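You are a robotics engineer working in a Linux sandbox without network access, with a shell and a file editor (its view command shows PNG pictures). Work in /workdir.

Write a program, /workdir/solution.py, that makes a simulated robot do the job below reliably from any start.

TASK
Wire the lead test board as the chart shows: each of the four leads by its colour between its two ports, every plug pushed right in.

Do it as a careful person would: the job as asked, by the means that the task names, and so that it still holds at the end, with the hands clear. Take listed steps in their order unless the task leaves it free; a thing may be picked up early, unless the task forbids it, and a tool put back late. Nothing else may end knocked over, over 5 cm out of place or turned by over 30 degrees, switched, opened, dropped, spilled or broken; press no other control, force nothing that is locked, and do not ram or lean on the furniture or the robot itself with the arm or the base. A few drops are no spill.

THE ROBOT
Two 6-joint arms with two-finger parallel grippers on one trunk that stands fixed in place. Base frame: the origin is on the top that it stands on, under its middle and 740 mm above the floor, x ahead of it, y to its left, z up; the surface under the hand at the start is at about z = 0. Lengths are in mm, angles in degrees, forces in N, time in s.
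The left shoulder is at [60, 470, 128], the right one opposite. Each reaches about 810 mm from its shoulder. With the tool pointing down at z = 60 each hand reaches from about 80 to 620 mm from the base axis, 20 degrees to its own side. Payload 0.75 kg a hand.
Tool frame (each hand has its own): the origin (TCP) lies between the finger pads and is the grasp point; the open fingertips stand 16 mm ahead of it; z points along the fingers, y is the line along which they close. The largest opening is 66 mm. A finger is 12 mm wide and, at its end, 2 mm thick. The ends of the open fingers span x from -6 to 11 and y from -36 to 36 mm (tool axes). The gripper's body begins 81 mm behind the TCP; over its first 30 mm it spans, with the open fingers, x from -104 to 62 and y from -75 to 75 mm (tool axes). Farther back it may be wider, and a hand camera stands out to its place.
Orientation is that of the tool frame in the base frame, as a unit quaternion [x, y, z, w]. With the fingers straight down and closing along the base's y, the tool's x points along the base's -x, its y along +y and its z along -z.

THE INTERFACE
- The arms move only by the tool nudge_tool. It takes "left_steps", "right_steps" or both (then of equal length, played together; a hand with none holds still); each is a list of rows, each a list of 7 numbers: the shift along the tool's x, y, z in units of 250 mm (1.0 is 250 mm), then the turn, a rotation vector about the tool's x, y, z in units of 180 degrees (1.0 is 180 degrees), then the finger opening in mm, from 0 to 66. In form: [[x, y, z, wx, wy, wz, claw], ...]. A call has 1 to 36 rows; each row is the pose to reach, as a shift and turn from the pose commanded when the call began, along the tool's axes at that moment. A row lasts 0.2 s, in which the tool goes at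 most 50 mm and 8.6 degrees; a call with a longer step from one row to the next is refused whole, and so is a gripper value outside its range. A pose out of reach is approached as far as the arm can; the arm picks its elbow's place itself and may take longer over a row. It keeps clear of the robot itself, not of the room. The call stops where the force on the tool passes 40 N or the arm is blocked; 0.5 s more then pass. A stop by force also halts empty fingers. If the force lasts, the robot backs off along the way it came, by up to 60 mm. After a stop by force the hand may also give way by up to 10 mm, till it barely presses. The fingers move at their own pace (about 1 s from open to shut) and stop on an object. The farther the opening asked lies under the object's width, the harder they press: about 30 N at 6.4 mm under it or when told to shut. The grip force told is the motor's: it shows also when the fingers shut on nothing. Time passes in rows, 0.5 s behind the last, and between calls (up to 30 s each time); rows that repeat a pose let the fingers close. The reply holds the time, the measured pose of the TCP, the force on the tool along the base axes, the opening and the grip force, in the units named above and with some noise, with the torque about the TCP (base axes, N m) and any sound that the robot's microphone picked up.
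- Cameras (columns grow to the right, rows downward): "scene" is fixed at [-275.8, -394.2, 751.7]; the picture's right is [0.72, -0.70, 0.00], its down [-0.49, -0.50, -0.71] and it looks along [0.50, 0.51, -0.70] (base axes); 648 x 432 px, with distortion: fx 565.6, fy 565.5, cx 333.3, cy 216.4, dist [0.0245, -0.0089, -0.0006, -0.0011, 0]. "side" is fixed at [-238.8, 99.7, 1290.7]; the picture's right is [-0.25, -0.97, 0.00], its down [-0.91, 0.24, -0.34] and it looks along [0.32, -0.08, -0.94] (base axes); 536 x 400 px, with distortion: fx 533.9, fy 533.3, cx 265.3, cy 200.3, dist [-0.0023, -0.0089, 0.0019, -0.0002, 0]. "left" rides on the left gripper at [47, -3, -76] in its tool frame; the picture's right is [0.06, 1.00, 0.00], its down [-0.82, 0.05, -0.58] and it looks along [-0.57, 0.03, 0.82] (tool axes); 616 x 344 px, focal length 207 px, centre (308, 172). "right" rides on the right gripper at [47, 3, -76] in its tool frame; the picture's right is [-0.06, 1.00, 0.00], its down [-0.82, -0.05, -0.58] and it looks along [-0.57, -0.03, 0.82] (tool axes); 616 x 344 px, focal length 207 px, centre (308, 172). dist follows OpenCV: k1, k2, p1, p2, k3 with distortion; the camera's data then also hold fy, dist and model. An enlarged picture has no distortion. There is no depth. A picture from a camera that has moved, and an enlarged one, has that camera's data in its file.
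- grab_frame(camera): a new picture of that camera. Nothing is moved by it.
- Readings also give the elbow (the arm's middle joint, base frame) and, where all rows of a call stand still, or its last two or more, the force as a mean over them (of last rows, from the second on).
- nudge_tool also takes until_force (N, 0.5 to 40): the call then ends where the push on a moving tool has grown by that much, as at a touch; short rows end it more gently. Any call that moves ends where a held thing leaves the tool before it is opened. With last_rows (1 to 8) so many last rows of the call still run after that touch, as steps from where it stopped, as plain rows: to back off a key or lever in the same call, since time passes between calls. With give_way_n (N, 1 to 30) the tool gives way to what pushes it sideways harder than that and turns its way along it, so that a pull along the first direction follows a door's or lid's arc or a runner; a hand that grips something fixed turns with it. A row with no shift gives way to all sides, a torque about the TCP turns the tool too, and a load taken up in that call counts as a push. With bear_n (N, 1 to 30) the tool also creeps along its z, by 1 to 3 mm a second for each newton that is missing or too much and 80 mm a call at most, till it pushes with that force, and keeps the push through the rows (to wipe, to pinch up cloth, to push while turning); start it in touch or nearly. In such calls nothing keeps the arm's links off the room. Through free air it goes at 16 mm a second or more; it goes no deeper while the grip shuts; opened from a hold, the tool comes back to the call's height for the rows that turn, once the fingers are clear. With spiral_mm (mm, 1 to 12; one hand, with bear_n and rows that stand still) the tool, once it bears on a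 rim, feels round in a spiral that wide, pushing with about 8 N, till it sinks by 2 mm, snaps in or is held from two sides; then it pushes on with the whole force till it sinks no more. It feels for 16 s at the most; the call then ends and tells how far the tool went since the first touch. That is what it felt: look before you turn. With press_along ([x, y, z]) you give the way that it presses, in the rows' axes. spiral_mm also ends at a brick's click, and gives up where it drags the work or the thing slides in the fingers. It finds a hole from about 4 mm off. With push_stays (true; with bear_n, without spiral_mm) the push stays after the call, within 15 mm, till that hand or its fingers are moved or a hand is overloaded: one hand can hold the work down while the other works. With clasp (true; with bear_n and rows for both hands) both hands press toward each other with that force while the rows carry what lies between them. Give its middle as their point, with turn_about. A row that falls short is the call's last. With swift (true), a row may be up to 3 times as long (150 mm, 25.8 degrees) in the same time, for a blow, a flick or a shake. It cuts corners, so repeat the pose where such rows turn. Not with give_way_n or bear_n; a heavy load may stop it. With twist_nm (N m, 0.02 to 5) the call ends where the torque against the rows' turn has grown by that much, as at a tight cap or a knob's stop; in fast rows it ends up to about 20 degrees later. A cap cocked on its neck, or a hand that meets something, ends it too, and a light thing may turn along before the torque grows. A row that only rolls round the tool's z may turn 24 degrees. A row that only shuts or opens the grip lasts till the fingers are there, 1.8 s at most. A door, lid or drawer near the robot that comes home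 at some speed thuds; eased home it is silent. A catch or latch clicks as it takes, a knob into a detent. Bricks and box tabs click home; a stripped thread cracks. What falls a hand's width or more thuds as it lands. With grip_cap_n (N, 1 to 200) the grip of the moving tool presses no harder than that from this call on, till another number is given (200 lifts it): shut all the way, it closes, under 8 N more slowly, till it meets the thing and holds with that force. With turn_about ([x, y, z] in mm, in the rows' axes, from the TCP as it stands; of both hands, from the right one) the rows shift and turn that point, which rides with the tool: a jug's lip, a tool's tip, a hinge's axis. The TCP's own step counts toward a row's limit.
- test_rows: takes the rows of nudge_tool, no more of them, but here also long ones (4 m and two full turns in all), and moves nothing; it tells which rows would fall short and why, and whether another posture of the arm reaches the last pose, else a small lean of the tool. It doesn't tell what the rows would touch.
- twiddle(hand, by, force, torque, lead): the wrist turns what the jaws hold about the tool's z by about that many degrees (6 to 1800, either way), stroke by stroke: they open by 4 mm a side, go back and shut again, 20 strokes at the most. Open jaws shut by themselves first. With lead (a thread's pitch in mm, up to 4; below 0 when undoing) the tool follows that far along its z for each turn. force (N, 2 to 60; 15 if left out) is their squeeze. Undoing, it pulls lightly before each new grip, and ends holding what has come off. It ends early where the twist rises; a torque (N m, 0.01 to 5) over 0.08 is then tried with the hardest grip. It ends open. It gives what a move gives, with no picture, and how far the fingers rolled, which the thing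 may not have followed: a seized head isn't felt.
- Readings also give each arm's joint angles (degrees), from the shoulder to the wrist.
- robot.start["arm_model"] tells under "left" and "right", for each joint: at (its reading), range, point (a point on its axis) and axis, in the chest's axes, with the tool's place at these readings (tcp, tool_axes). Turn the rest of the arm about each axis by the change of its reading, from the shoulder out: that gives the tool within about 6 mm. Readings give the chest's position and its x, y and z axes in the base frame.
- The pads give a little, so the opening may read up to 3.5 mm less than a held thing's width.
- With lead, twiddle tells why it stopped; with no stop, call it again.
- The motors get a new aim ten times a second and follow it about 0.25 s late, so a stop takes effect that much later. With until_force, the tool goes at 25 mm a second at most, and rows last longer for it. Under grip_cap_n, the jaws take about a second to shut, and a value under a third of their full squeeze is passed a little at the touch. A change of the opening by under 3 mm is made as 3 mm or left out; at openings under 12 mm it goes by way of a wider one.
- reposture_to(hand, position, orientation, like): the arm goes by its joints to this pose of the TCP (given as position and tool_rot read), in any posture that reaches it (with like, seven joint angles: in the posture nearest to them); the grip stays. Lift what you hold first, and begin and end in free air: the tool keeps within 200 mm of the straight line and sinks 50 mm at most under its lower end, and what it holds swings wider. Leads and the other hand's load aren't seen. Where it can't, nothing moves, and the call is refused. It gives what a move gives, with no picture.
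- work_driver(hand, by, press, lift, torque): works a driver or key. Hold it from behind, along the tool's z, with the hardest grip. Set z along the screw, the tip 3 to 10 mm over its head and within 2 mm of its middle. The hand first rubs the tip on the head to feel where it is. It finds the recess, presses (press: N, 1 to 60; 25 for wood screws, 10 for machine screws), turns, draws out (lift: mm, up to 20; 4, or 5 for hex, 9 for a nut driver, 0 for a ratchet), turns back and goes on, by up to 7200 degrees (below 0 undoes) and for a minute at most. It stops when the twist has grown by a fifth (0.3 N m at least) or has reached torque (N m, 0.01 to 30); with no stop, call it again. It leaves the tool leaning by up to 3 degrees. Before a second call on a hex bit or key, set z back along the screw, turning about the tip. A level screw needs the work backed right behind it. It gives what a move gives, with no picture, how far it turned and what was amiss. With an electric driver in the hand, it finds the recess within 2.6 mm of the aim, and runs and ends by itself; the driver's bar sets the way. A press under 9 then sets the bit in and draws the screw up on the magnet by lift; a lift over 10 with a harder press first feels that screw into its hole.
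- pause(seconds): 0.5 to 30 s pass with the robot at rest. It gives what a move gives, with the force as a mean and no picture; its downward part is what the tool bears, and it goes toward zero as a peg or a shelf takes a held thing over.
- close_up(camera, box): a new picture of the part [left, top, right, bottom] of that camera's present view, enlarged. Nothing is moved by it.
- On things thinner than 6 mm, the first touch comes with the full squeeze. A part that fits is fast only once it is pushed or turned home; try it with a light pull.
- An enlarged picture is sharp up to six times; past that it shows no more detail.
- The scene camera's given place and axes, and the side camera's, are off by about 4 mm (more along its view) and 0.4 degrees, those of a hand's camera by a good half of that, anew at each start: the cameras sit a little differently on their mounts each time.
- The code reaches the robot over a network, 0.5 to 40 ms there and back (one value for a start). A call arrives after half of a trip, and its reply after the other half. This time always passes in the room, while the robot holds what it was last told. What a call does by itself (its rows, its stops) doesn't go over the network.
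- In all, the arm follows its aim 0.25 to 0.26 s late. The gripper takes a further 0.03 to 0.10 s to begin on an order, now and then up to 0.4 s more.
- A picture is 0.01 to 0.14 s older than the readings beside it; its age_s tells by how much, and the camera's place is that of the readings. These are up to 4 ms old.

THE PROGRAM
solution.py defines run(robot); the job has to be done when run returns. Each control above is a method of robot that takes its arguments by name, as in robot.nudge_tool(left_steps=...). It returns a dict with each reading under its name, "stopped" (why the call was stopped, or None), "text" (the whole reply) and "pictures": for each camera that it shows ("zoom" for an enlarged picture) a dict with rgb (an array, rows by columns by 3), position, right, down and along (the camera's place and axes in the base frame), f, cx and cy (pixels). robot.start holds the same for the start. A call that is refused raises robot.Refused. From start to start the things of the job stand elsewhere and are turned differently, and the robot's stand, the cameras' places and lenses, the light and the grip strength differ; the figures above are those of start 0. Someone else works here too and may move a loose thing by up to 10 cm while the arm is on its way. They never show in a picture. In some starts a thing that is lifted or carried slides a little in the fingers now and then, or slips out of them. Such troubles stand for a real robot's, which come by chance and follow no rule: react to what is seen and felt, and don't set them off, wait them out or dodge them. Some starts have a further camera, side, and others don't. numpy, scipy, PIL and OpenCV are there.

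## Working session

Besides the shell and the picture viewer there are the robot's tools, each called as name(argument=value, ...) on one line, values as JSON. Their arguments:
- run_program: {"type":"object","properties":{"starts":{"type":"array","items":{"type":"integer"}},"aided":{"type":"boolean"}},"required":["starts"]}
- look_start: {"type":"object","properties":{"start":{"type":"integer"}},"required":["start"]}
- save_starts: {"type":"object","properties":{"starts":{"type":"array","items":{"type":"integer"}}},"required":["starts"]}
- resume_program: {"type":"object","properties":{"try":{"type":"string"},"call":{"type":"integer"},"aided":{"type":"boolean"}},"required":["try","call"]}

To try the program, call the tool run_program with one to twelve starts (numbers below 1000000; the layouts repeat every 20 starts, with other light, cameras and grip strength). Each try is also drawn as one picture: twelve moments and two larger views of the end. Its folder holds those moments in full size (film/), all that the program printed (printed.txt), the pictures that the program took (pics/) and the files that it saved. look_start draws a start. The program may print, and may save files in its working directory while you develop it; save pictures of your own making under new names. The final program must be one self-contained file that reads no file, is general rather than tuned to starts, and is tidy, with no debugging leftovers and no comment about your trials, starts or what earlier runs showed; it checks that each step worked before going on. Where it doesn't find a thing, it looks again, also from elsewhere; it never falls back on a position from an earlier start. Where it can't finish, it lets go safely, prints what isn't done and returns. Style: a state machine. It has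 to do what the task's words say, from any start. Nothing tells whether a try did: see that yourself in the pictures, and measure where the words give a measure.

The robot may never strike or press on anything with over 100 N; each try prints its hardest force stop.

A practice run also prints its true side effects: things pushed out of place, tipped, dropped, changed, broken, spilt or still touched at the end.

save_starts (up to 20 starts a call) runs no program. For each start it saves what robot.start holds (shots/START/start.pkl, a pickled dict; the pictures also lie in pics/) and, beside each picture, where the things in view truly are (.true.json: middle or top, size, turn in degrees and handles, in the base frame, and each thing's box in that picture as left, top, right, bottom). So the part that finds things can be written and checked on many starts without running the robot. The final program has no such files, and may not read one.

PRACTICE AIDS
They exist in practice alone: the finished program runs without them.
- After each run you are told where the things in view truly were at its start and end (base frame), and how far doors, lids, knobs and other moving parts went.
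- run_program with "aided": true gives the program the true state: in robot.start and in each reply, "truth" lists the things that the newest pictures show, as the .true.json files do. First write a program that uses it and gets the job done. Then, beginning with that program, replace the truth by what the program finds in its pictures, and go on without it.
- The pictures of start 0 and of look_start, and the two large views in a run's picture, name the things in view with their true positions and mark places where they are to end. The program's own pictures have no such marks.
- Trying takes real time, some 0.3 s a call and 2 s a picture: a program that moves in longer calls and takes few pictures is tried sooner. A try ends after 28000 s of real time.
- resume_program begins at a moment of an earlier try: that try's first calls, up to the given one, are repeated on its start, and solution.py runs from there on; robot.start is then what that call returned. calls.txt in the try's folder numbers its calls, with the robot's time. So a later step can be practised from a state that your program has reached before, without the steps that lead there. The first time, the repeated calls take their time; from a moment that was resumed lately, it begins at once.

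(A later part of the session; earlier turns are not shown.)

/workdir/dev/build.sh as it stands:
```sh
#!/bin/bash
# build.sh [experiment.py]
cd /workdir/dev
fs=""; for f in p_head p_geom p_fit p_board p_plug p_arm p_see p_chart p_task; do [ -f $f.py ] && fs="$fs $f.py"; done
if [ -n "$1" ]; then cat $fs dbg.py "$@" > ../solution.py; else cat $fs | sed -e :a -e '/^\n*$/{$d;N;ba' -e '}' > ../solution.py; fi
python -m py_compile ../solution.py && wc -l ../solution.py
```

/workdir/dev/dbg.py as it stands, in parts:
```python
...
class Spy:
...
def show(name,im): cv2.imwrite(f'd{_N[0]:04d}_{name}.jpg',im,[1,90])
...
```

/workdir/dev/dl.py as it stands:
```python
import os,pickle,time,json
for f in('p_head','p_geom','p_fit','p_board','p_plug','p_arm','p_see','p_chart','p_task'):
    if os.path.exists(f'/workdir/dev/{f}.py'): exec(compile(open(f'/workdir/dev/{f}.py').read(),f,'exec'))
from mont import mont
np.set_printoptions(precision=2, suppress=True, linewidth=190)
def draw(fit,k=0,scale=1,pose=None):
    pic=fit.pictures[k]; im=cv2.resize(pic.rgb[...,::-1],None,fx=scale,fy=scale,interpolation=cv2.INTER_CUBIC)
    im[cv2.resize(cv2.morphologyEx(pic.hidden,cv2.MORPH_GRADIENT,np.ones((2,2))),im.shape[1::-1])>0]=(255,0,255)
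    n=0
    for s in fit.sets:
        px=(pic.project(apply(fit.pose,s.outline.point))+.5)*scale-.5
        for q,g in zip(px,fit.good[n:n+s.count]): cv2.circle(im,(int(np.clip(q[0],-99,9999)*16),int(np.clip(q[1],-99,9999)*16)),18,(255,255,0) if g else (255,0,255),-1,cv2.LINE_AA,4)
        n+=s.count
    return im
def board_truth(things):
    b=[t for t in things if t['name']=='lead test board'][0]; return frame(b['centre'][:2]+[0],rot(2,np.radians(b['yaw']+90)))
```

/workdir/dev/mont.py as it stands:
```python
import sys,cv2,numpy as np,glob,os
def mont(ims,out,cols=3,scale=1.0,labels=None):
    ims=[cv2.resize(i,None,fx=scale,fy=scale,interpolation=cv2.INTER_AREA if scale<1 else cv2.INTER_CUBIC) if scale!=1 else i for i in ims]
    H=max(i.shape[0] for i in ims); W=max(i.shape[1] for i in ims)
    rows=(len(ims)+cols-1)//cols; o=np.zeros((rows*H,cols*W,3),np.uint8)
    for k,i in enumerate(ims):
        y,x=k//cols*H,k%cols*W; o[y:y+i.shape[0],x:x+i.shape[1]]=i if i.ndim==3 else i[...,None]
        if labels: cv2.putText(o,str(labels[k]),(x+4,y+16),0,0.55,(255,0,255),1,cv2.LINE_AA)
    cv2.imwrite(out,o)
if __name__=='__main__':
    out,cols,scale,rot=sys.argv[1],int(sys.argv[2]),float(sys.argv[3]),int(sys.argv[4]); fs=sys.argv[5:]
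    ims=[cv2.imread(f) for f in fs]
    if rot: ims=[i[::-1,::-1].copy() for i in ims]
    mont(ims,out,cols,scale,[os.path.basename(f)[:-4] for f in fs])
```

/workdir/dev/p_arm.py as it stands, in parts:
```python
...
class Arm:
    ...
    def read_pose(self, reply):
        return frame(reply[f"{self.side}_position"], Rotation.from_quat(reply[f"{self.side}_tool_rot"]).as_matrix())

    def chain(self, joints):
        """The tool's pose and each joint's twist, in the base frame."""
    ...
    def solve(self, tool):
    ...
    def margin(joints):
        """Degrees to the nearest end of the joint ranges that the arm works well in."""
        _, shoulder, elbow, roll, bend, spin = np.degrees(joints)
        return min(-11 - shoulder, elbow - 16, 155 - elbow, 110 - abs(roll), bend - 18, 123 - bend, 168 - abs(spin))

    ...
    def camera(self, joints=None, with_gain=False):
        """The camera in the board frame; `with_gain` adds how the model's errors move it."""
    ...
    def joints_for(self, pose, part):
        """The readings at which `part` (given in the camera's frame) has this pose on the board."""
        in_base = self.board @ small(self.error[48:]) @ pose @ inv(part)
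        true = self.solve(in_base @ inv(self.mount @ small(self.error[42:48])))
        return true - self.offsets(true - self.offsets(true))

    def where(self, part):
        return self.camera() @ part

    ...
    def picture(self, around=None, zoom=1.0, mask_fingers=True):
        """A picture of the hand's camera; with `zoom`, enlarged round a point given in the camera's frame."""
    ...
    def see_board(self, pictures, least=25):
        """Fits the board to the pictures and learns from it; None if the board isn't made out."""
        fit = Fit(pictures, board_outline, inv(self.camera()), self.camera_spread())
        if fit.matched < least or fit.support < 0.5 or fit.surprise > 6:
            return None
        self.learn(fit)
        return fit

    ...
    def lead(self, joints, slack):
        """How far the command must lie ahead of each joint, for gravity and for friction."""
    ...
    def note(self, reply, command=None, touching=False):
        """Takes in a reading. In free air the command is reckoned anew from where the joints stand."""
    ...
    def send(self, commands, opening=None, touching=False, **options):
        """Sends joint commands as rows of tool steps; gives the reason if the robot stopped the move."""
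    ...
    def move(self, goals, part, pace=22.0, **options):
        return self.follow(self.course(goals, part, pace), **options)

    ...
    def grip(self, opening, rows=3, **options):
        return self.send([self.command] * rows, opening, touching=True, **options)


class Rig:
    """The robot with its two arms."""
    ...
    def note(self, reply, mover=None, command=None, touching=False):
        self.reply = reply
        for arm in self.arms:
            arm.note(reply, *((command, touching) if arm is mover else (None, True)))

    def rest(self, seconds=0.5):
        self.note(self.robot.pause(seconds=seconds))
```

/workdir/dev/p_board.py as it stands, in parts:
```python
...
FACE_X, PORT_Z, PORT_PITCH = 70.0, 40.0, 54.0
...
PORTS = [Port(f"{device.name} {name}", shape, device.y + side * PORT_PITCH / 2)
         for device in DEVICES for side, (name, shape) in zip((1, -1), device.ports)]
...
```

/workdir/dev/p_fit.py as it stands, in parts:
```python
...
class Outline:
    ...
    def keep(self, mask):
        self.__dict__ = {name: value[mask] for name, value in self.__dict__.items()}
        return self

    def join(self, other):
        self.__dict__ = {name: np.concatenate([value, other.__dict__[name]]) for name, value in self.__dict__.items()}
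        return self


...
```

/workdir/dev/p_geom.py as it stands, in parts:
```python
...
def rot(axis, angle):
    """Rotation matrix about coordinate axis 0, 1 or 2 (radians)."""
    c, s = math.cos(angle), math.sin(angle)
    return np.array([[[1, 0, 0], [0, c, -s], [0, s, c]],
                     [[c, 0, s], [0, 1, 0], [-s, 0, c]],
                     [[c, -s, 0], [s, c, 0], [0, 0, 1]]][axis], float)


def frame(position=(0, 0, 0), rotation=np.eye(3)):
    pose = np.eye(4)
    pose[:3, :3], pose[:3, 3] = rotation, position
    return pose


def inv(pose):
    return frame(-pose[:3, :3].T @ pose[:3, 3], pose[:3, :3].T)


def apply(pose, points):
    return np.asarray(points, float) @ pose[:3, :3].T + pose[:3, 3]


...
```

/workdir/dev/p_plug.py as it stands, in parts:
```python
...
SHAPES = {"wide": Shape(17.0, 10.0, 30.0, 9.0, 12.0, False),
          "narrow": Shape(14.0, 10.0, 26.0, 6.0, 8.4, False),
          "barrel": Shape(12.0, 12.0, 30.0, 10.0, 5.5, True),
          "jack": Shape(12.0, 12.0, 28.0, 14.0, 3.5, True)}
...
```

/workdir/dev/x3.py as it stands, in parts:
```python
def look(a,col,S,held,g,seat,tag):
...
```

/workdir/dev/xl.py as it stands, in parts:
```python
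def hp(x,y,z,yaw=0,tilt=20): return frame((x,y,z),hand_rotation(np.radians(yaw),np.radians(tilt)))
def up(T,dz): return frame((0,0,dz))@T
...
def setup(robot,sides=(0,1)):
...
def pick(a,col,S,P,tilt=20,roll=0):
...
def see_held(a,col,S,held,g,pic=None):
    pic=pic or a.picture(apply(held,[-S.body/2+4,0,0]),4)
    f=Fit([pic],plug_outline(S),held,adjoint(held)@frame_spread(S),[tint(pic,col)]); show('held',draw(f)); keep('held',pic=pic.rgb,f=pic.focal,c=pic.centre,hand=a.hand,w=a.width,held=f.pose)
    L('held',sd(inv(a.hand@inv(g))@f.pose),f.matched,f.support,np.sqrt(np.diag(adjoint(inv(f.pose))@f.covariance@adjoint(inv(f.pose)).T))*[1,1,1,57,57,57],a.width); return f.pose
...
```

```bash
cd /workdir/dev; cat > st2.py <<'E'
from dl import *
for run in ('004_start19','005_start10','005_start13','005_start5'):
    st,log,rec=pickle.load(open(f'../runs/{run}/log.pkl','rb'))
    class R: start=st
    rig=Rig(R,board_truth(st['truth']))
    for a in rig.arms:
        D=[]
        for tag,cmd,r in rec:
            q=a.solve(a.read_pose(r)); c=a.solve(frame(*cmd[a.side]))
            if a.margin(q)<0 or a.margin(c)<0: continue
            if D and np.abs(D[-1][0]-q).max()<1e-3: continue
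            tool,tw=a.chain(q); F=np.array(r[a.side+'_force']); M=np.array(r[a.side+'_ft_torque'])
            J=np.r_[(tw[:3]+np.cross(tw[3:].T,tool[:3,3]).T)/1000,tw[3:]]
            e=c-q-a.lead(q,0); D.append((np.linalg.inv(J.T),e,np.r_[F,M],J))
        if len(D)<15: continue
        Ji,e,W,J=map(np.array,zip(*D))
        A=(-Ji[:,:3]*e[:,None,:]).reshape(-1,6); c=np.linalg.lstsq(A,W[:,:3].ravel(),rcond=None)[0]
        A2=(-Ji[:,3:]*e[:,None,:]).reshape(-1,6); c2=np.linalg.lstsq(A2,W[:,3:].ravel(),rcond=None)[0]
        A3=(-np.linalg.inv(J[:,:3,:3].transpose(0,2,1))*e[:,None,:3]).reshape(-1,3); c3=np.linalg.lstsq(A3,W[:,:3].ravel(),rcond=None)[0]
        print(run,a.side,'F',c.round(0),np.std(A@c-W[:,:3].ravel()).round(2),W[:,:3].std().round(2),'M',c2.round(0),np.std(A2@c2-W[:,3:].ravel()).round(2),W[:,3:].std().round(2),'3j',c3.round(0),np.std(A3@c3-W[:,:3].ravel()).round(2))
E
python st2.py
```

```text
004_start19 left F [-46.  76. -70.  55. 175.   8.] 3.53 4.45 M [-5.  6. -7.  4. 12. -1.] 0.08 0.11 3j [ 8. 15. -9.] 4.37
004_start19 right F [-16.   0.  19. -42.   7.  16.] 4.02 5.03 M [-2.  5. -5.  4.  8. -0.] 0.07 0.09 3j [ 0. -9. 29.] 4.25
005_start10 left F [  9.  97. 112.  59.   1.   2.] 1.47 3.73 M [ 5.  1.  8.  4. 14.  0.] 0.07 0.09 3j [ 26.  54. 182.] 2.19
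005_start10 right F [ 14.  94. 135. -53. -50.  -5.] 1.59 3.84 M [-4. -1.  7.  7. 14. -1.] 0.07 0.09 3j [  2.  58. 191.] 2.24
005_start13 left F [ -8.  82.  45. 135.   1.  -1.] 2.57 4.26 M [-6.  0. -3.  6. 20. -1.] 0.07 0.1 3j [ 10.  63. 106.] 3.08
005_start13 right F [ 44.  68. 113. -53. -33. -21.] 1.9 4.02 M [-0. -4.  7.  4. 16. -0.] 0.08 0.11 3j [ 23.  24. 180.] 2.35
005_start5 left F [ 35. 124.  16. 143.  57. -25.] 2.33 3.91 M [12.  4. -6.  4. 31. -1.] 0.09 0.12 3j [33. 93. 31.] 3.06
005_start5 right F [ 17.  91. 114. -14.  22.  11.] 1.51 3.72 M [-3.  1.  3.  6. 24. -1.] 0.08 0.11 3j [ 37.  54. 174.] 2.22
```

```bash
cd /workdir/dev; sed -n '/^def look/,/^def insert/p' x3.py | sed '$d' >> xl.py; cat > x4.py <<'E'
def approach(a,col,S,port,held,g,off=(0,0)):
    seat=frame((FACE_X,port.y,PORT_Z))
    def back(d): return frame((-d-S.tip,*off))@seat
    a.move([up(back(40),20),back(10)],held)
    for d in (10,4):
        a.move([back(d)],held,pace=4)
        pics=[a.picture(),a.picture(apply(held,[-8,0,0]),3.5)]; a.see_board(pics); held=see_held(a,col,S,held,g,pics[1])
    a.move([back(2)],held,pace=4)
    return held,seat
def leave(a,S,held,seat):
    a.note(a.rig.reply)
    a.grip(S.width+10,5); a.rig.rest(); a.note(a.rig.reply)
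    a.move([frame((-8,0,25))@a.where(a.hand),frame((-20,0,60))@a.where(a.hand)],a.hand,pace=8)
    show('after',a.picture(apply(inv(a.camera()),seat[:3,3]),4).rgb[...,::-1])
def W(a): return np.r_[a.rig.reply[a.side+'_force'],a.rig.reply[a.side+'_ft_torque']]
def run(robot):
    robot=Spy(robot); rig=setup(robot); l,r=rig.arms
    S=SHAPES['wide']; held,g=pick(l,'blue',S,frame((-34,55,13),rot(2,-np.pi/2)))
    held,seat=approach(l,'blue',S,PORTS[3],held,g); a=l
    a.send([a.command]*2,touching=True,bear_n=20,spiral_mm=3,press_along=(a.mount@held)[:3,0].tolist())
    c0=a.joints_for(frame((3,0,0))@a.where(held),held); c0=c0+a.lead(c0,0); rec=[]
    for j,amp in enumerate((2.0,2.0,1.3,3,2.0,5)):
        for s in (0,.33,.66,1,.66,.33,0,-.33,-.66,-1,-.66,-.33):
            c=c0.copy(); c[j]+=np.radians(amp*s)
            if a.send([c]*3,touching=True): break
            rec.append((j,c,a.joints,W(a)))
    a.send([c0]*2,touching=True); keep('stiff',rec=rec)
    look(a,'blue',S,held,g,seat,'pushed')
    leave(a,S,held,seat)
    l.move([hp(-70,280,150)],l.hand)
    S=SHAPES['jack']; held,g=pick(r,'green',S,frame((10,-55,14),rot(2,np.pi/2))); a=r
    held,seat=approach(r,'green',S,PORTS[5],held,g); way=(a.mount@held)[:3,0].tolist()
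    a.send([a.command]*2,touching=True,bear_n=10,spiral_mm=3,press_along=way); look(a,'green',S,held,g,seat,'pushed')
    for F in (10,15,20,25):
        a.send([a.command]*15,touching=True,bear_n=F,give_way_n=1,press_along=way); look(a,'green',S,held,g,seat,'pushed')
    leave(a,S,held,seat)
E
./build.sh xl.py x4.py
```

```text
836 ../solution.py
```

run_program(starts=[19], aided=true)

```text
start 19: the program ran to its end; ended at 205 s after 165 calls; force stops 0; side effects: none; picture: runs/010_start19/film.png
truly, at the start (base frame, mm): red lead middle [188.0, -216.0, 10.0]; red wide plug middle [165.0, -73.0, 13.0], turned 0.0 degrees; red narrow plug middle [209.0, -71.0, 13.0], turned 0.0 degrees; yellow lead middle [185.0, 213.0, 10.0]; yellow wide plug middle [164.0, 69.0, 13.0], turned -180.0 degrees; yellow barrel plug middle [208.0, 69.0, 14.0], turned -180.0 degrees; blue lead middle [281.0, 213.0, 10.0]; blue wide plug middle [260.0, 69.0, 13.0], turned -180.0 degrees; blue narrow plug middle [304.0, 69.0, 13.0], turned -180.0 degrees; green lead middle [284.0, -215.0, 10.0]; green jack plug middle [261.0, -68.0, 14.0], turned 0.0 degrees; green jack plug middle [305.0, -68.0, 14.0], turned 0.0 degrees; lead test board middle [294.0, -1.0, 69.0], turned -90.0 degrees; wiring chart middle [593.0, 2.0, 133.0], turned -89.0 degrees; blue polishing cloth middle [359.0, 524.0, 18.0], its own corners [[299.0, 597.0, 9.0], [337.0, 515.0, 1.0], [346.0, 469.0, 4.0], [412.0, 604.0, 1.0]], 26% lying open
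truly, at the end (base frame, mm): red lead middle [189.0, -216.0, 10.0]; red wide plug middle [168.0, -73.0, 13.0], turned 0.0 degrees; red narrow plug middle [212.0, -72.0, 13.0], turned 0.0 degrees; yellow lead middle [185.0, 212.0, 10.0]; yellow wide plug middle [167.0, 68.0, 13.0], turned -179.0 degrees; yellow barrel plug middle [211.0, 68.0, 14.0], turned -179.0 degrees; blue lead middle [250.0, 161.0, 16.0]; blue wide plug middle [351.0, 63.0, 40.0], turned -91.0 degrees; blue narrow plug middle [309.0, 68.0, 13.0], turned 176.0 degrees; green lead middle [272.0, -211.0, 10.0]; green jack plug middle [264.0, -68.0, 14.0], turned 0.0 degrees; green jack plug middle [344.0, -105.0, 14.0], turned -75.0 degrees; lead test board middle [298.0, -1.0, 69.0], turned -89.0 degrees; wiring chart middle [593.0, 2.0, 133.0], turned -89.0 degrees; blue polishing cloth middle [359.0, 524.0, 18.0], its own corners [[299.0, 597.0, 9.0], [337.0, 515.0, 1.0], [346.0, 469.0, 4.0], [412.0, 604.0, 1.0]], 26% lying open
```

```bash
cd /workdir/runs/010_start19; grep -v -E '\] (held|board|plug|at |in hand)' log.txt | cut -c1-260; python ../../dev/mont.py ../../v/a.png 3 1 1 $(ls *.jpg | grep -E 'pushed|open|after'); cd ../../dev; cat > st3.py <<'E'
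from dl import *
import glob
st=pickle.load(open('../shots/19/start.pkl','rb'))
class R: start=st
a=Rig(R,np.eye(4)).arms[0]
rec=pickle.load(open(glob.glob('../runs/010_start19/k*stiff.pkl')[0],'rb'))['rec']
E=[];T=[]
for j,c,q,w in rec:
    tool,tw=a.chain(q); J=np.r_[(tw[:3]+np.cross(tw[3:].T,tool[:3,3]).T)/1000,tw[3:]]
    E.append(np.degrees(c-q-a.lead(q,0))); T.append(-J.T@w)
E=np.array(E);T=np.array(T); js=np.array([r[0] for r in rec])
for i in range(6):
    c=np.polyfit(np.radians(E[:,i]),T[:,i],1); print(i,c,np.std(np.polyval(c,np.radians(E[:,i]))-T[:,i]),T[:,i].std())
    print('  e',E[js==i,i]); print('  t',T[js==i,i])
E
python st3.py
```

```text
[32] grip 16.00 24.50
[44]   robot: stopped in row 2 (left hand): it sank and bears again, or is held from two sides; the commanded pose is now the measured one ['the left tool went since the first touch: [9.1, 0.9, -0.3]', 'heard: snap', 'stopped in row 2 (left hand): it sank and 
[119] pushed seen [ 0.67 -0.35 -0.88] [-0.17 -1.1  -0.19] model [ 1.65 -0.2  -0.75] [-0.13 -1.35 -0.68] 106 0.85 [-3.1  1.3  1.4] 16.00
[135] grip 10.80 23.80
[147]   robot: None ['the right tool went since the first touch: [4.3, -0.2, 0.8]']
[149] pushed seen [-8.36 -2.75 -7.29] [-5.95  5.62  1.98] model [-10.31  -2.64  -6.1 ] [-5.46  5.96  1.87] 55 0.79 [-15.6  -4.   -3.6] 10.80
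[152] pushed seen [-8.26 -2.55 -7.44] [-5.65  5.97  1.31] model [-10.14  -2.43  -6.25] [-5.24  6.25  1.15] 56 0.82 [-15.3  -0.4   0.3] 10.80
[155] pushed seen [-8.58 -2.42 -7.19] [-5.74  6.36  0.73] model [-9.99 -2.41 -6.22] [-5.23  6.66  0.81] 54 0.76 [-22.4  -8.4  -1.5] 10.80
[158] pushed seen [-8.45 -2.21 -7.23] [-5.81  6.92  0.42] model [-9.85 -2.04 -5.99] [-5.24  7.23  0.49] 58 0.83 [-28.6 -14.1  -2.3] 10.80
[161] pushed seen [-5.85 -2.   -8.35] [-5.33 11.24  0.35] model [-5.84 -1.6  -5.37] [-5.22 11.07  0.37] 70 0.81 [-31.5 -12.8   0.3] 10.80
0 [154.33   0.27] 0.46232654068901624 1.271732455789477
  e [ 0.32  0.94  1.46  1.87  1.2   0.59  0.06 -0.43 -0.94 -1.49 -0.83 -0.27]
  t [ 0.11  2.18  3.52  5.38  3.08  1.83  1.07 -1.38 -2.34 -4.16 -2.06 -0.87]
1 [157.9   -0.53] 1.8563198422680178 2.2934840674751125
  e [ 0.13  0.84  1.55  2.19  1.5   0.85  0.2  -0.47 -1.12 -1.8  -1.04 -0.42]
  t [ 2.99  3.49  4.49  6.26  4.42  2.35 -1.2  -0.17 -2.71 -4.19 -3.25 -0.31]
2 [344.36   1.74] 1.7856035661873857 2.2079537279565633
  e [-0.42 -0.1   0.21  0.35 -0.11 -0.53 -0.8  -0.67 -0.91 -1.17 -0.83 -0.35]
  t [-1.8   3.9   5.07  3.11  0.1  -1.78 -1.96 -5.9  -6.36 -7.62 -3.14  0.79]
3 [53.66  0.09] 0.25777182343451904 0.5003682707697119
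  e [ 0.61  1.    1.32  1.48  0.64 -0.12 -0.13 -0.64 -0.92 -1.31 -0.25  0.21]
  t [ 0.37  0.94  1.25  1.56  1.15  0.46  0.15 -0.27 -0.6  -0.88 -0.6   0.18]
4 [79.84 -0.51] 0.8524271860307484 1.0603465789512059
  e [ 0.21  0.64  1.19  1.33  0.77  0.23 -0.57 -0.98 -1.2  -1.56 -0.73 -0.05]
  t [-0.54 -0.17  0.74  1.97  0.2   0.06 -0.39 -1.48 -1.44 -2.13 -1.39 -1.07]
5 [10.46  0.02] 0.05539611041465064 0.08539307368369482
  e [-0.18 -0.13  0.93  0.72 -0.17 -0.45 -0.13 -0.83 -0.87 -0.69  0.47  0.23]
  t [-0.06  0.05  0.2   0.16  0.06 -0.07  0.   -0.1  -0.16 -0.16  0.11  0.  ]
```

View /workdir/v/a.png

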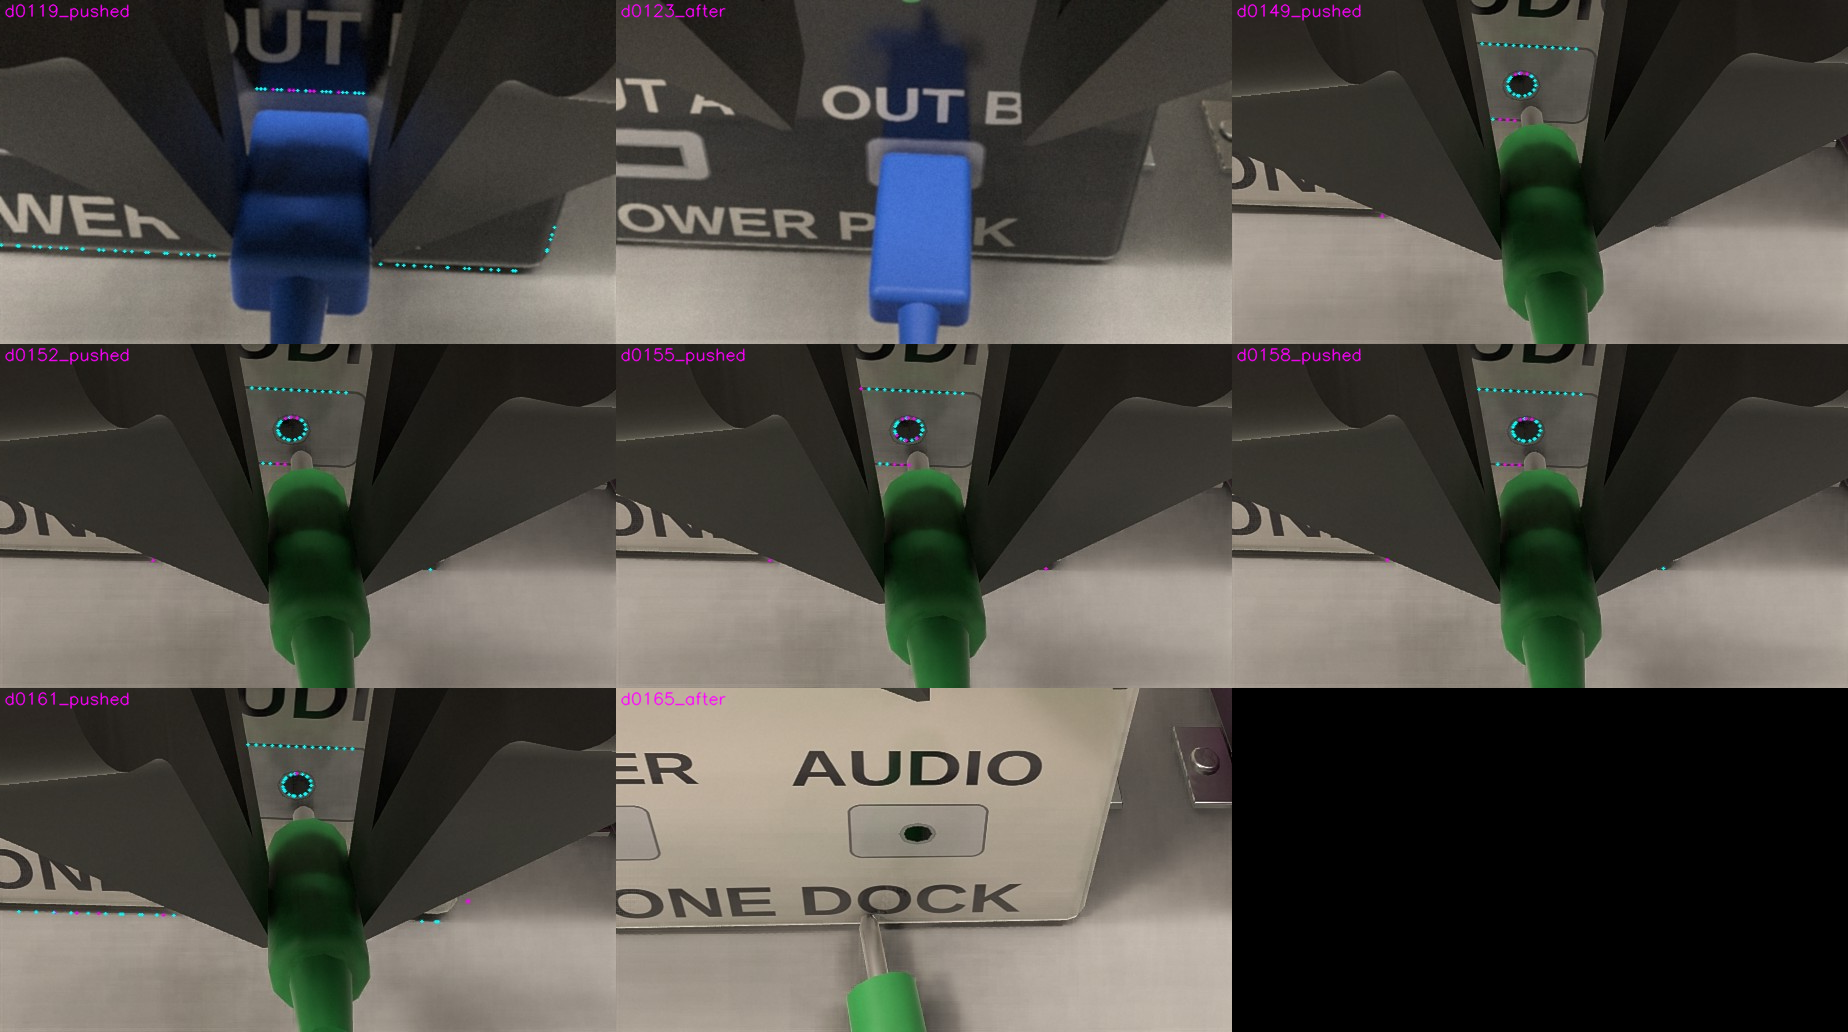

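```bash
cd /workdir/runs/010_start19; sed -n '/\[135\]/,/\[149\]/p' log.txt | cut -c1-200;  python ../../dev/mont.py ../../v/b.png 3 1 1 $(ls d013[6-9]*.jpg d014*held.jpg)
```

```text
[135] grip 10.80 23.80
[136] held [-0.   -0.12 -0.08] [-0.01 -1.16  0.14] 69 0.93 [0.48 0.06 0.3  1.99 0.95 0.19] 10.80
[138] held [ 0.38 -0.12 -0.35] [-0.01 -1.1   0.19] 69 0.92 [0.5  0.06 0.31 1.99 0.97 0.18] 10.60
[142] held [-0.12 -0.05 -0.08] [-0.01 -0.73  0.38] 68 0.89 [0.51 0.07 0.32 1.99 0.97 0.17] 10.60
[145] held [-0.22 -0.02  0.03] [-0.01 -0.68  0.37] 67 0.86 [0.51 0.07 0.31 1.99 0.97 0.17] 10.60
[147]   robot: None ['the right tool went since the first touch: [4.3, -0.2, 0.8]']
[149] held [-3.08  0.04 -1.35] [-0.01  3.1   0.82] 62 0.94 [0.46 0.08 0.27 1.99 0.79 0.2 ] 10.80
```

View /workdir/v/b.png

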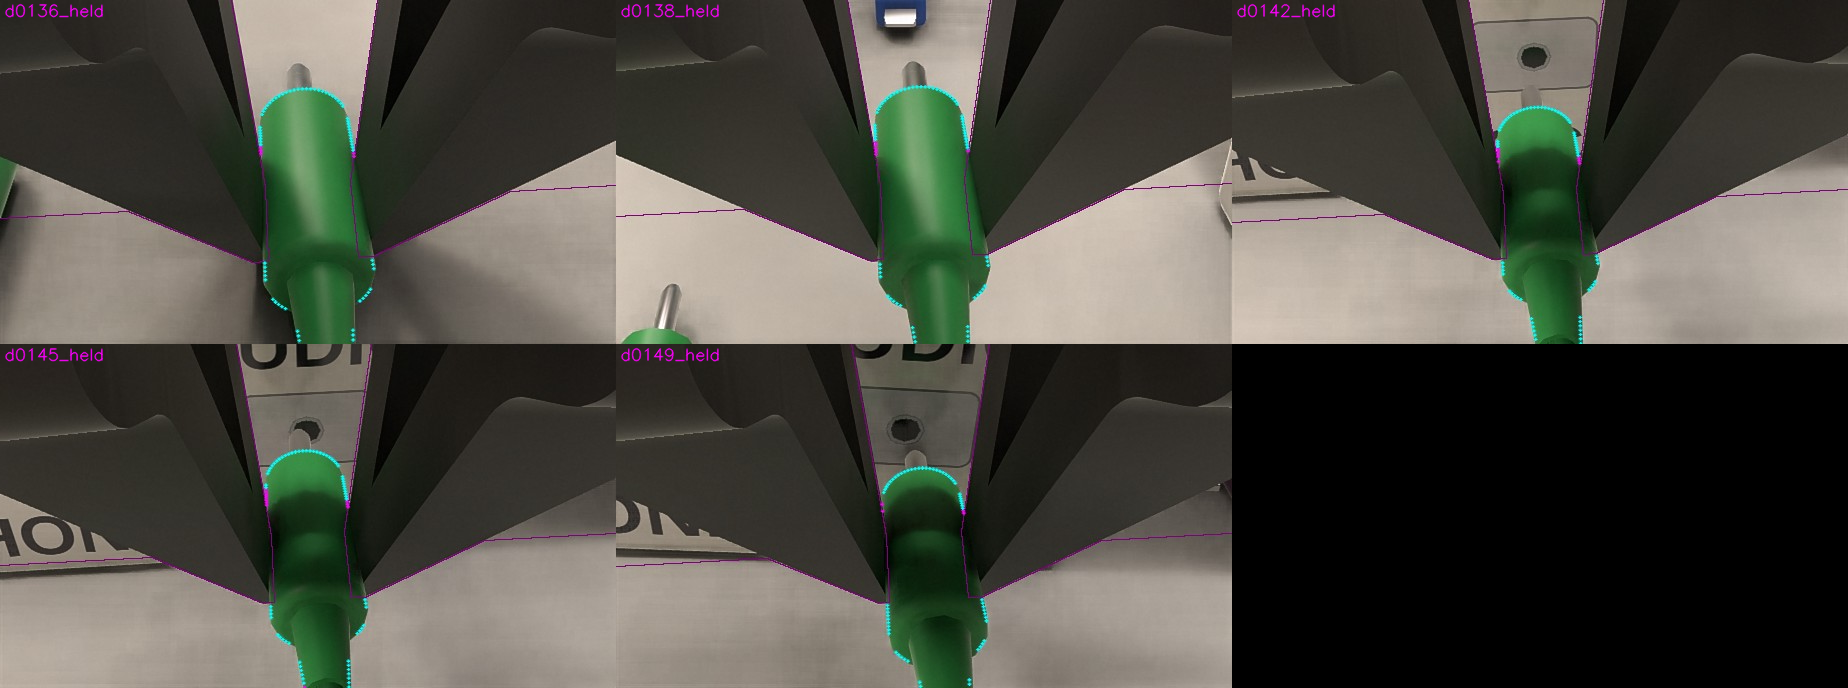

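```bash
cd /workdir/dev; cat > st4.py <<'E'
from dl import *
for run in ('004_start19','005_start10','005_start13','005_start5','006_start16'):
    st,log,rec=pickle.load(open(f'../runs/{run}/log.pkl','rb'))
    class R: start=st
    rig=Rig(R,np.eye(4))
    for a in rig.arms:
        D=[];last=a.joints; sg=np.zeros(6); pl=np.zeros(6)
        for tag,cmd,r in rec:
            q=a.solve(a.read_pose(r)); c=a.solve(frame(*cmd[a.side])); d=np.degrees(q-last); last=q
            sg=np.where(np.abs(d)>.06,np.sign(d),sg); pl=np.clip(pl+d/.15,-1,1)
            if a.margin(q)<0 or a.margin(c)<0 or np.abs(d).max()<.03: continue
            tool,tw=a.chain(q); F=np.array(r[a.side+'_force']); M=np.array(r[a.side+'_ft_torque'])
            J=np.r_[(tw[:3]+np.cross(tw[3:].T,tool[:3,3]).T)/1000,tw[3:]]
            e=(c-q-a.lead(q,0))/(a.lead(q,1)-a.lead(q,0)); D.append((J,e,sg,pl,np.r_[F,M],np.degrees(a.lead(q,1)-a.lead(q,0))))
        if len(D)<15: continue
        J,e,sg,pl,W,band=map(np.array,zip(*D)); o=[]
        for nm,s in(('e',np.clip(e,-1,1)),('sg',sg),('pl',pl)):
            s=s*band/band.mean(0)
            for n2,P in (('pinv',np.linalg.pinv(J[:,:3].transpose(0,2,1))),('full',np.linalg.inv(J.transpose(0,2,1))[:,:3])):
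                A=(-P*s[:,None,:]).reshape(-1,6); c=np.linalg.lstsq(A,W[:,:3].ravel(),rcond=None)[0]; o.append((np.std(A@c-W[:,:3].ravel()).round(2),nm,n2,c))
        o.sort(key=lambda t:t[0]); print(run,a.side,W[:,:3].std().round(2),o[0],[(float(t[0]),t[1],t[2]) for t in o[1:]])
E
python st4.py
```

```text
004_start19 left 4.85 (np.float64(2.84), 'pl', 'full', array([ 0.27,  1.12,  0.63, -0.39,  0.17, -0.08])) [(2.88, 'sg', 'full'), (3.57, 'pl', 'pinv'), (3.6, 'sg', 'pinv'), (3.82, 'e', 'full'), (4.13, 'e', 'pinv')]
004_start19 right 5.7 (np.float64(3.15), 'e', 'full', array([ 0.12,  0.65,  1.08,  0.52,  0.17, -0.25])) [(3.2, 'pl', 'full'), (3.22, 'sg', 'full'), (3.33, 'e', 'pinv'), (3.79, 'pl', 'pinv'), (3.84, 'sg', 'pinv')]
005_start10 left 4.66 (np.float64(1.63), 'e', 'full', array([ 0.12,  1.73,  1.13,  0.21, -0.03, -0.02])) [(2.21, 'pl', 'full'), (2.25, 'sg', 'full'), (2.38, 'sg', 'pinv'), (2.4, 'pl', 'pinv'), (2.41, 'e', 'pinv')]
005_start10 right 4.61 (np.float64(1.66), 'e', 'full', array([ 0.12,  1.56,  1.38, -0.23, -0.23, -0.06])) [(2.25, 'e', 'pinv'), (2.45, 'pl', 'full'), (2.47, 'pl', 'pinv'), (2.54, 'sg', 'full'), (2.72, 'sg', 'pinv')]
005_start13 left 5.18 (np.float64(2.32), 'e', 'full', array([ 0.03,  1.69,  0.78,  0.73, -0.04, -0.06])) [(3.12, 'e', 'pinv'), (3.17, 'pl', 'pinv'), (3.27, 'sg', 'pinv'), (3.48, 'sg', 'full'), (3.49, 'pl', 'full')]
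005_start13 right 4.74 (np.float64(1.79), 'e', 'full', array([ 0.27,  1.15,  1.4 , -0.27, -0.15, -0.16])) [(2.3, 'e', 'pinv'), (2.61, 'sg', 'full'), (2.66, 'pl', 'full'), (2.78, 'sg', 'pinv'), (2.85, 'pl', 'pinv')]
005_start5 left 4.76 (np.float64(2.3), 'e', 'full', array([ 0.24,  2.06,  0.65,  0.32,  0.16, -0.11])) [(2.33, 'sg', 'full'), (2.36, 'pl', 'full'), (2.97, 'pl', 'pinv'), (3.15, 'sg', 'pinv'), (3.52, 'e', 'pinv')]
005_start5 right 4.47 (np.float64(1.38), 'e', 'full', array([0.07, 1.57, 1.22, 0.1 , 0.12, 0.07])) [(2.19, 'e', 'pinv'), (2.57, 'pl', 'full'), (2.58, 'sg', 'full'), (2.71, 'pl', 'pinv'), (2.79, 'sg', 'pinv')]
006_start16 left 2.94 (np.float64(1.48), 'e', 'pinv', array([ 0.36,  1.32,  2.21,  0.12, -1.29,  0.  ])) [(1.77, 'pl', 'full'), (1.92, 'e', 'full'), (1.95, 'sg', 'full'), (2.05, 'pl', 'pinv'), (2.3, 'sg', 'pinv')]
```

```bash
cd /workdir/dev; cat > st5.py <<'E'
from dl import *
st,log,rec=pickle.load(open(f'../runs/006_start16/log.pkl','rb'))
class R: start=st
a=Rig(R,np.eye(4)).arms[0]
out={}
for tag,cmd,r in rec:
    q=a.solve(a.read_pose(r)); c=a.solve(frame(*cmd[a.side])); out.setdefault(tag,[]).append(np.r_[np.degrees(c-q-a.lead(q,0)),np.degrees(q)])
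for t,v in out.items():
    v=np.array(v); print(t,'e0',v[:,0]); 
    if t in 'cdf':
        print('  dq0',np.diff(v[:,6])); print('  e1',v[:,1]); print('  e2',v[:,2]); print('  e3',v[:,3]);  print('  e4',v[:,4])
print(np.degrees(a.lead(q,1)-a.lead(q,0)))
E
python st5.py
```

```text
a e0 [-0.17 -0.13 -0.11 -0.08 -0.04 -0.01 -0.01  0.02  0.04  0.11  0.13  0.17  0.19  0.21  0.23  0.26  0.28  0.29  0.31  0.31  0.33  0.34  0.36  0.38  0.36  0.37  0.36  0.39  0.43  0.41  0.43
  0.45  0.46  0.44  0.42  0.42  0.39  0.31  0.33  0.35]
b e0 [0.33 0.35 0.24 0.27 0.25 0.35 0.32 0.27 0.28 0.2  0.21 0.22 0.3  0.34 0.36 0.37 0.39 0.4  0.36 0.37]
c e0 [0.38 0.31 0.37 0.33 0.33 0.36 0.4  0.38 0.46 0.41 0.34 0.32 0.34 0.33 0.35 0.31 0.35 0.37 0.37 0.42]
  dq0 [ 0.1  -0.04  0.07  0.02 -0.   -0.01  0.04 -0.06  0.08  0.09  0.05  0.    0.04  0.01  0.06 -0.02  0.01  0.03 -0.03]
  e1 [ 0.12 -0.02  0.18  0.01  0.23  0.04  0.28  0.03  0.23  0.03  0.28  0.09  0.28  0.14  0.31  0.14  0.33  0.16  0.38  0.16]
  e2 [ 0.09 -0.32  0.22 -0.29  0.23 -0.3   0.2  -0.25  0.27 -0.25  0.21 -0.3   0.26 -0.3   0.3  -0.27  0.24 -0.32  0.22 -0.29]
  e3 [-0.12 -0.08 -0.12 -0.11 -0.03 -0.11 -0.08 -0.11 -0.13 -0.19 -0.07 -0.1  -0.03 -0.21 -0.02 -0.09 -0.1  -0.18 -0.03 -0.18]
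  e4 [-0.42 -0.24 -0.64 -0.04 -0.49 -0.08 -0.64 -0.14 -0.81 -0.34 -0.64 -0.11 -0.57 -0.11 -0.64 -0.19 -0.45 -0.05 -0.65 -0.09]
d e0 [0.38 0.38 0.33 0.34 0.43 0.35 0.34 0.17 0.13 0.11 0.16 0.14 0.27 0.24 0.3  0.25 0.3  0.2  0.29 0.24]
  dq0 [ 0.02  0.07  0.02 -0.06  0.1   0.04  0.19  0.07  0.04 -0.03  0.05 -0.11  0.06 -0.04  0.07 -0.02  0.12 -0.06  0.07]
  e1 [ 0.35 -0.53  0.35 -0.44  0.42 -0.46  0.48 -0.4   0.53 -0.38  0.53 -0.3   0.53 -0.29  0.55 -0.31  0.58 -0.27  0.66 -0.18]
  e2 [ 0.28 -0.52  0.3  -0.72  0.16 -0.56  0.4  -0.44  0.37 -0.52  0.29 -0.79  0.25 -0.61  0.39 -0.46  0.1  -0.63  0.16 -0.52]
  e3 [ 0.02 -0.19  0.03 -0.25  0.01 -0.19  0.06 -0.15  0.08 -0.17  0.1  -0.14  0.03 -0.18  0.1  -0.11  0.03 -0.11  0.05 -0.11]
  e4 [-0.55 -0.17 -0.54 -0.18 -0.53 -0.22 -0.78 -0.31 -0.73 -0.29 -0.6   0.01 -0.71 -0.33 -0.74 -0.29 -0.59 -0.43 -0.72 -0.35]
e e0 [0.26 0.24 0.23 0.22 0.2  0.19 0.18 0.17 0.16 0.17 0.17 0.16 0.16 0.16 0.16 0.16 0.16 0.16 0.16 0.16]
f e0 [0.25 0.32 0.23 0.31 0.34 0.43 0.28 0.37 0.47 0.35 0.32 0.4  0.48 0.47 0.33 0.34 0.26 0.23 0.19 0.17]
  dq0 [0.03 0.19 0.01 0.06 0.01 0.24 0.01 0.   0.21 0.13 0.01 0.02 0.1  0.24 0.08 0.18 0.13 0.14 0.12]
  e1 [0.67 0.69 0.75 0.73 0.72 0.7  0.7  0.68 0.67 0.66 0.61 0.59 0.64 0.61 0.57 0.61 0.51 0.55 0.56 0.59]
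  e2 [0.16 0.19 0.06 0.08 0.07 0.1  0.14 0.18 0.19 0.15 0.22 0.24 0.16 0.18 0.28 0.23 0.28 0.24 0.23 0.15]
  e3 [ 0.04  0.04  0.07  0.06 -0.11 -0.12 -0.1  -0.11 -0.12 -0.11 -0.15 -0.16 -0.22 -0.23 -0.11 -0.07 -0.14 -0.07 -0.07 -0.08]
  e4 [-0.73 -0.8  -0.63 -0.66 -0.72 -0.75 -0.74 -0.79 -0.82 -0.71 -0.83 -0.86 -0.59 -0.58 -0.74 -0.63 -0.66 -0.55 -0.54 -0.51]
[0.16 0.91 0.42 0.13 0.19 0.17]
```

```bash
cd /workdir/dev; cat > x5.py <<'E'
def run(robot):
    robot=Spy(robot); rig=Rig(robot,board_truth(robot.truth)); a=rig.arms[0]
    a.move([hp(20,63,110)],a.hand); rec=[]
    lever=np.array([9,9,5.2,3.5,3.5]); 
    def go(c,tag,n=1):
        a.send([c]*n,touching=True); rec.append((tag,c.copy(),a.joints,rig.reply['time_s'],np.array(rig.reply['left_force'])))
    def wait(t,tag):
        rig.rest(t); rec.append((tag,a.command.copy(),a.joints,rig.reply['time_s'],np.array(rig.reply['left_force'])))
    for j in range(5):
        c=a.joints+a.lead(a.joints,0); go(c,'centre',2); wait(2,'centre')
        for sg in (1,-1):
            c[j]=a.joints[j]+a.lead(a.joints,sg*.8)[j]; go(c,(j,sg,'take'))
            for k in range(16): c[j]+=sg*np.radians(.4/lever[j]); go(c,(j,sg,'s'))
            for k in range(4): wait(1.5,(j,sg,'w'))
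            for k in range(5): c[j]+=sg*np.radians(2/lever[j]); go(c,(j,sg,'b'))
            for k in range(2): wait(1.5,(j,sg,'w2'))
    keep('steps',rec=rec)
E
./build.sh xl.py x5.py
```

```text
817 ../solution.py
```

run_program(starts=[19], aided=true)

```text
start 19: the program ran to its end; ended at 299 s after 291 calls; force stops 0; side effects: none; picture: runs/011_start19/film.png
truly, at the start (base frame, mm): red lead middle [188.0, -216.0, 10.0]; red wide plug middle [165.0, -73.0, 13.0], turned 0.0 degrees; red narrow plug middle [209.0, -71.0, 13.0], turned 0.0 degrees; yellow lead middle [185.0, 213.0, 10.0]; yellow wide plug middle [164.0, 69.0, 13.0], turned -180.0 degrees; yellow barrel plug middle [208.0, 69.0, 14.0], turned -180.0 degrees; blue lead middle [281.0, 213.0, 10.0]; blue wide plug middle [260.0, 69.0, 13.0], turned -180.0 degrees; blue narrow plug middle [304.0, 69.0, 13.0], turned -180.0 degrees; green lead middle [284.0, -215.0, 10.0]; green jack plug middle [261.0, -68.0, 14.0], turned 0.0 degrees; green jack plug middle [305.0, -68.0, 14.0], turned 0.0 degrees; lead test board middle [294.0, -1.0, 69.0], turned -90.0 degrees; wiring chart middle [593.0, 2.0, 133.0], turned -89.0 degrees; blue polishing cloth middle [359.0, 524.0, 18.0], its own corners [[299.0, 597.0, 9.0], [337.0, 515.0, 1.0], [346.0, 469.0, 4.0], [412.0, 604.0, 1.0]], 26% lying open
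truly, at the end (base frame, mm): red lead middle [188.0, -216.0, 10.0]; red wide plug middle [165.0, -73.0, 13.0], turned 0.0 degrees; red narrow plug middle [209.0, -71.0, 13.0], turned 0.0 degrees; yellow lead middle [185.0, 213.0, 10.0]; yellow wide plug middle [164.0, 69.0, 13.0], turned -180.0 degrees; yellow barrel plug middle [208.0, 69.0, 14.0], turned -180.0 degrees; blue lead middle [281.0, 213.0, 10.0]; blue wide plug middle [260.0, 69.0, 13.0], turned -180.0 degrees; blue narrow plug middle [304.0, 69.0, 13.0], turned -180.0 degrees; green lead middle [284.0, -215.0, 10.0]; green jack plug middle [261.0, -68.0, 14.0], turned 0.0 degrees; green jack plug middle [305.0, -68.0, 14.0], turned 0.0 degrees; lead test board middle [294.0, -1.0, 69.0], turned -90.0 degrees; wiring chart middle [593.0, 2.0, 133.0], turned -89.0 degrees
```

```bash
cd /workdir/dev; cat > st6.py <<'E'
from dl import *
import glob
np.set_printoptions(precision=1,linewidth=220)
st=pickle.load(open('../shots/19/start.pkl','rb'))
class R: start=st
a=Rig(R,np.eye(4)).arms[0]
rec=pickle.load(open(glob.glob('../runs/011_start19/k*steps.pkl')[0],'rb'))['rec']
lever=np.array([9,9,5.2,3.5,3.5,1]); q=np.degrees([r[2] for r in rec])*lever; dq=np.diff(q,axis=0,prepend=q[:1]); e=np.degrees([r[1]-r[2]-a.lead(r[2],0) for r in rec])*lever
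for j in range(5):
    for sg in(1,-1):
        m=np.array([r[0]!='centre' and r[0][:2]==(j,sg) for r in rec])
        print(j,sg,'dq',' '.join(f'{v:.1f}' for v in sg*dq[m,j])); print('     e ',' '.join(f'{v:.1f}' for v in sg*e[m,j]),'| others',np.abs(dq[m]).sum(0))
E
python st6.py
```

```text
0 1 dq 0.5 0.8 0.2 0.4 0.3 0.3 0.0 0.1 0.9 0.0 1.1 0.0 0.9 0.0 0.0 1.8 0.2 0.0 0.0 0.0 -0.2 -0.2 1.8 3.1 2.4 1.7 0.4 0.1
     e  0.7 0.3 0.5 0.5 0.7 0.8 1.2 1.5 1.0 1.3 0.6 1.0 0.5 0.9 1.2 -0.2 0.1 0.0 0.0 -0.0 0.2 2.4 2.6 1.5 1.1 1.4 1.0 0.9 | others [17.4  7.9  7.9  2.6  5.8  2. ]
0 -1 dq -0.3 -0.3 -0.0 0.1 1.7 0.5 1.0 0.7 0.2 -0.0 0.7 -0.5 -0.1 0.1 0.3 0.5 0.2 -0.0 0.3 0.2 0.3 2.9 0.3 3.7 2.1 0.7 0.3 -0.0
     e  1.5 2.2 2.6 3.0 1.6 1.6 1.0 0.7 0.9 1.3 1.1 2.0 2.5 2.8 2.9 2.8 3.1 3.1 2.9 2.7 2.3 1.5 3.1 1.4 1.2 2.6 2.2 2.3 | others [18.   8.9  7.5  7.2  5.7  1.9]
1 1 dq 0.7 0.1 -0.5 0.6 0.2 0.2 0.3 0.3 0.0 -0.0 0.6 0.1 -0.1 0.2 0.1 2.1 0.8 0.7 0.3 0.2 0.3 0.5 1.1 2.6 0.5 2.6 0.9 0.2
     e  7.0 7.3 8.1 7.9 8.2 8.4 8.5 8.7 9.1 9.5 9.2 9.6 10.1 10.3 10.6 8.9 8.5 7.8 7.5 7.3 7.0 8.6 9.4 8.9 10.4 9.8 8.9 8.7 | others [ 4.2 16.6  7.9  4.5  4.9  1.1]
1 -1 dq 0.0 -0.1 0.7 -0.0 0.3 0.1 -0.0 0.5 0.1 0.0 0.1 0.6 0.1 0.1 0.1 0.3 1.6 0.9 0.3 0.9 0.5 -0.1 0.1 2.3 0.6 3.4 0.3 0.0
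     e  7.7 8.2 7.9 8.3 8.4 8.8 9.2 9.2 9.5 9.9 10.2 10.0 10.3 10.6 10.9 11.0 9.7 8.9 8.5 7.7 7.2 9.3 11.2 10.9 12.4 11.0 10.7 10.7 | others [ 4.3 14.   5.7  4.3  6.6  1.3]
2 1 dq 0.3 0.1 0.2 -0.4 1.7 -0.3 0.1 0.2 0.2 0.1 0.7 0.2 0.8 0.5 -0.2 0.2 -0.5 0.2 0.5 -0.0 0.2 1.2 1.7 2.3 1.2 3.5 0.4 0.2
     e  1.4 1.7 1.9 2.8 1.5 2.2 2.5 2.7 2.9 3.2 2.9 3.0 2.6 2.4 3.0 3.2 4.1 3.9 3.4 3.4 3.3 4.0 4.3 4.0 4.7 3.2 2.8 2.6 | others [ 5.2  6.6 18.3  5.1  7.1  1.9]
2 -1 dq 1.5 0.3 0.0 2.2 0.2 1.1 -0.1 0.4 0.3 0.0 0.1 0.7 -0.1 0.9 0.5 0.4 0.7 0.1 0.0 0.4 0.3 1.2 0.2 2.4 1.4 2.4 1.3 0.5
     e  0.2 0.3 0.7 -1.2 -0.9 -1.7 -1.2 -1.2 -1.1 -0.7 -0.4 -0.8 -0.2 -0.8 -0.9 -0.9 -1.2 -1.3 -1.3 -1.7 -2.0 -1.2 0.6 0.2 0.7 0.3 -0.9 -1.4 | others [ 7.   7.3 19.8  6.3  7.3  2.5]
3 1 dq -0.1 -0.0 0.6 -0.0 -0.0 0.8 -0.0 0.9 -0.0 0.5 -0.1 1.0 0.9 0.0 0.8 -0.0 0.0 0.0 0.1 0.0 0.0 3.3 0.4 2.9 0.6 3.6 0.4 -0.0
     e  0.5 0.9 0.7 1.1 1.6 1.1 1.5 1.0 1.4 1.3 1.9 1.2 0.7 1.1 0.7 1.1 1.5 1.5 1.3 1.3 1.3 0.0 1.6 0.7 2.1 0.5 0.0 0.0 | others [ 4.6  6.2  7.2 17.4  5.4  2.1]
3 -1 dq -0.0 0.1 -0.0 0.8 0.5 0.0 2.4 0.0 0.0 0.0 0.0 -0.0 -0.0 2.3 0.0 0.1 -0.0 0.0 0.0 0.0 0.0 2.4 2.3 1.9 2.2 0.4 -0.0 -0.0
     e  0.4 0.7 1.1 0.7 0.6 1.0 -1.0 -0.6 -0.2 0.1 0.5 0.9 1.3 -0.6 -0.2 0.0 0.4 0.4 0.4 0.4 0.4 0.0 -0.3 -0.2 -0.5 1.1 1.1 1.2 | others [ 3.2  5.4  5.7 15.6  3.6  1.1]
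4 1 dq -0.5 0.1 0.4 1.7 0.1 0.1 0.1 0.6 1.2 -0.1 0.1 -0.0 1.6 0.1 0.1 -0.0 1.8 0.2 -0.1 0.1 0.0 0.4 3.5 0.3 2.0 2.5 0.1 0.0
     e  1.0 1.3 1.4 0.0 0.4 0.7 1.0 0.8 -0.0 0.5 0.8 1.2 0.0 0.4 0.7 1.1 -0.3 -0.5 -0.4 -0.5 -0.5 1.1 -0.5 1.2 1.2 0.7 0.6 0.6 | others [ 3.9  8.3  7.   3.5 17.7  1.3]
4 -1 dq -0.0 -0.0 -0.0 -0.0 -0.1 1.4 0.0 0.7 -0.1 -0.0 -0.1 1.7 0.3 -0.0 0.2 0.5 1.3 0.3 0.1 -0.0 0.1 0.9 1.6 1.4 3.5 2.5 0.1 0.1
     e  0.5 0.9 1.4 1.8 2.3 1.3 1.7 1.4 1.8 2.2 2.7 1.4 1.6 2.0 2.2 2.1 1.2 0.9 0.8 0.8 0.7 1.8 2.2 2.7 1.2 0.7 0.5 0.4 | others [ 3.1  6.3  6.5  2.6 17.1  2.1]
```

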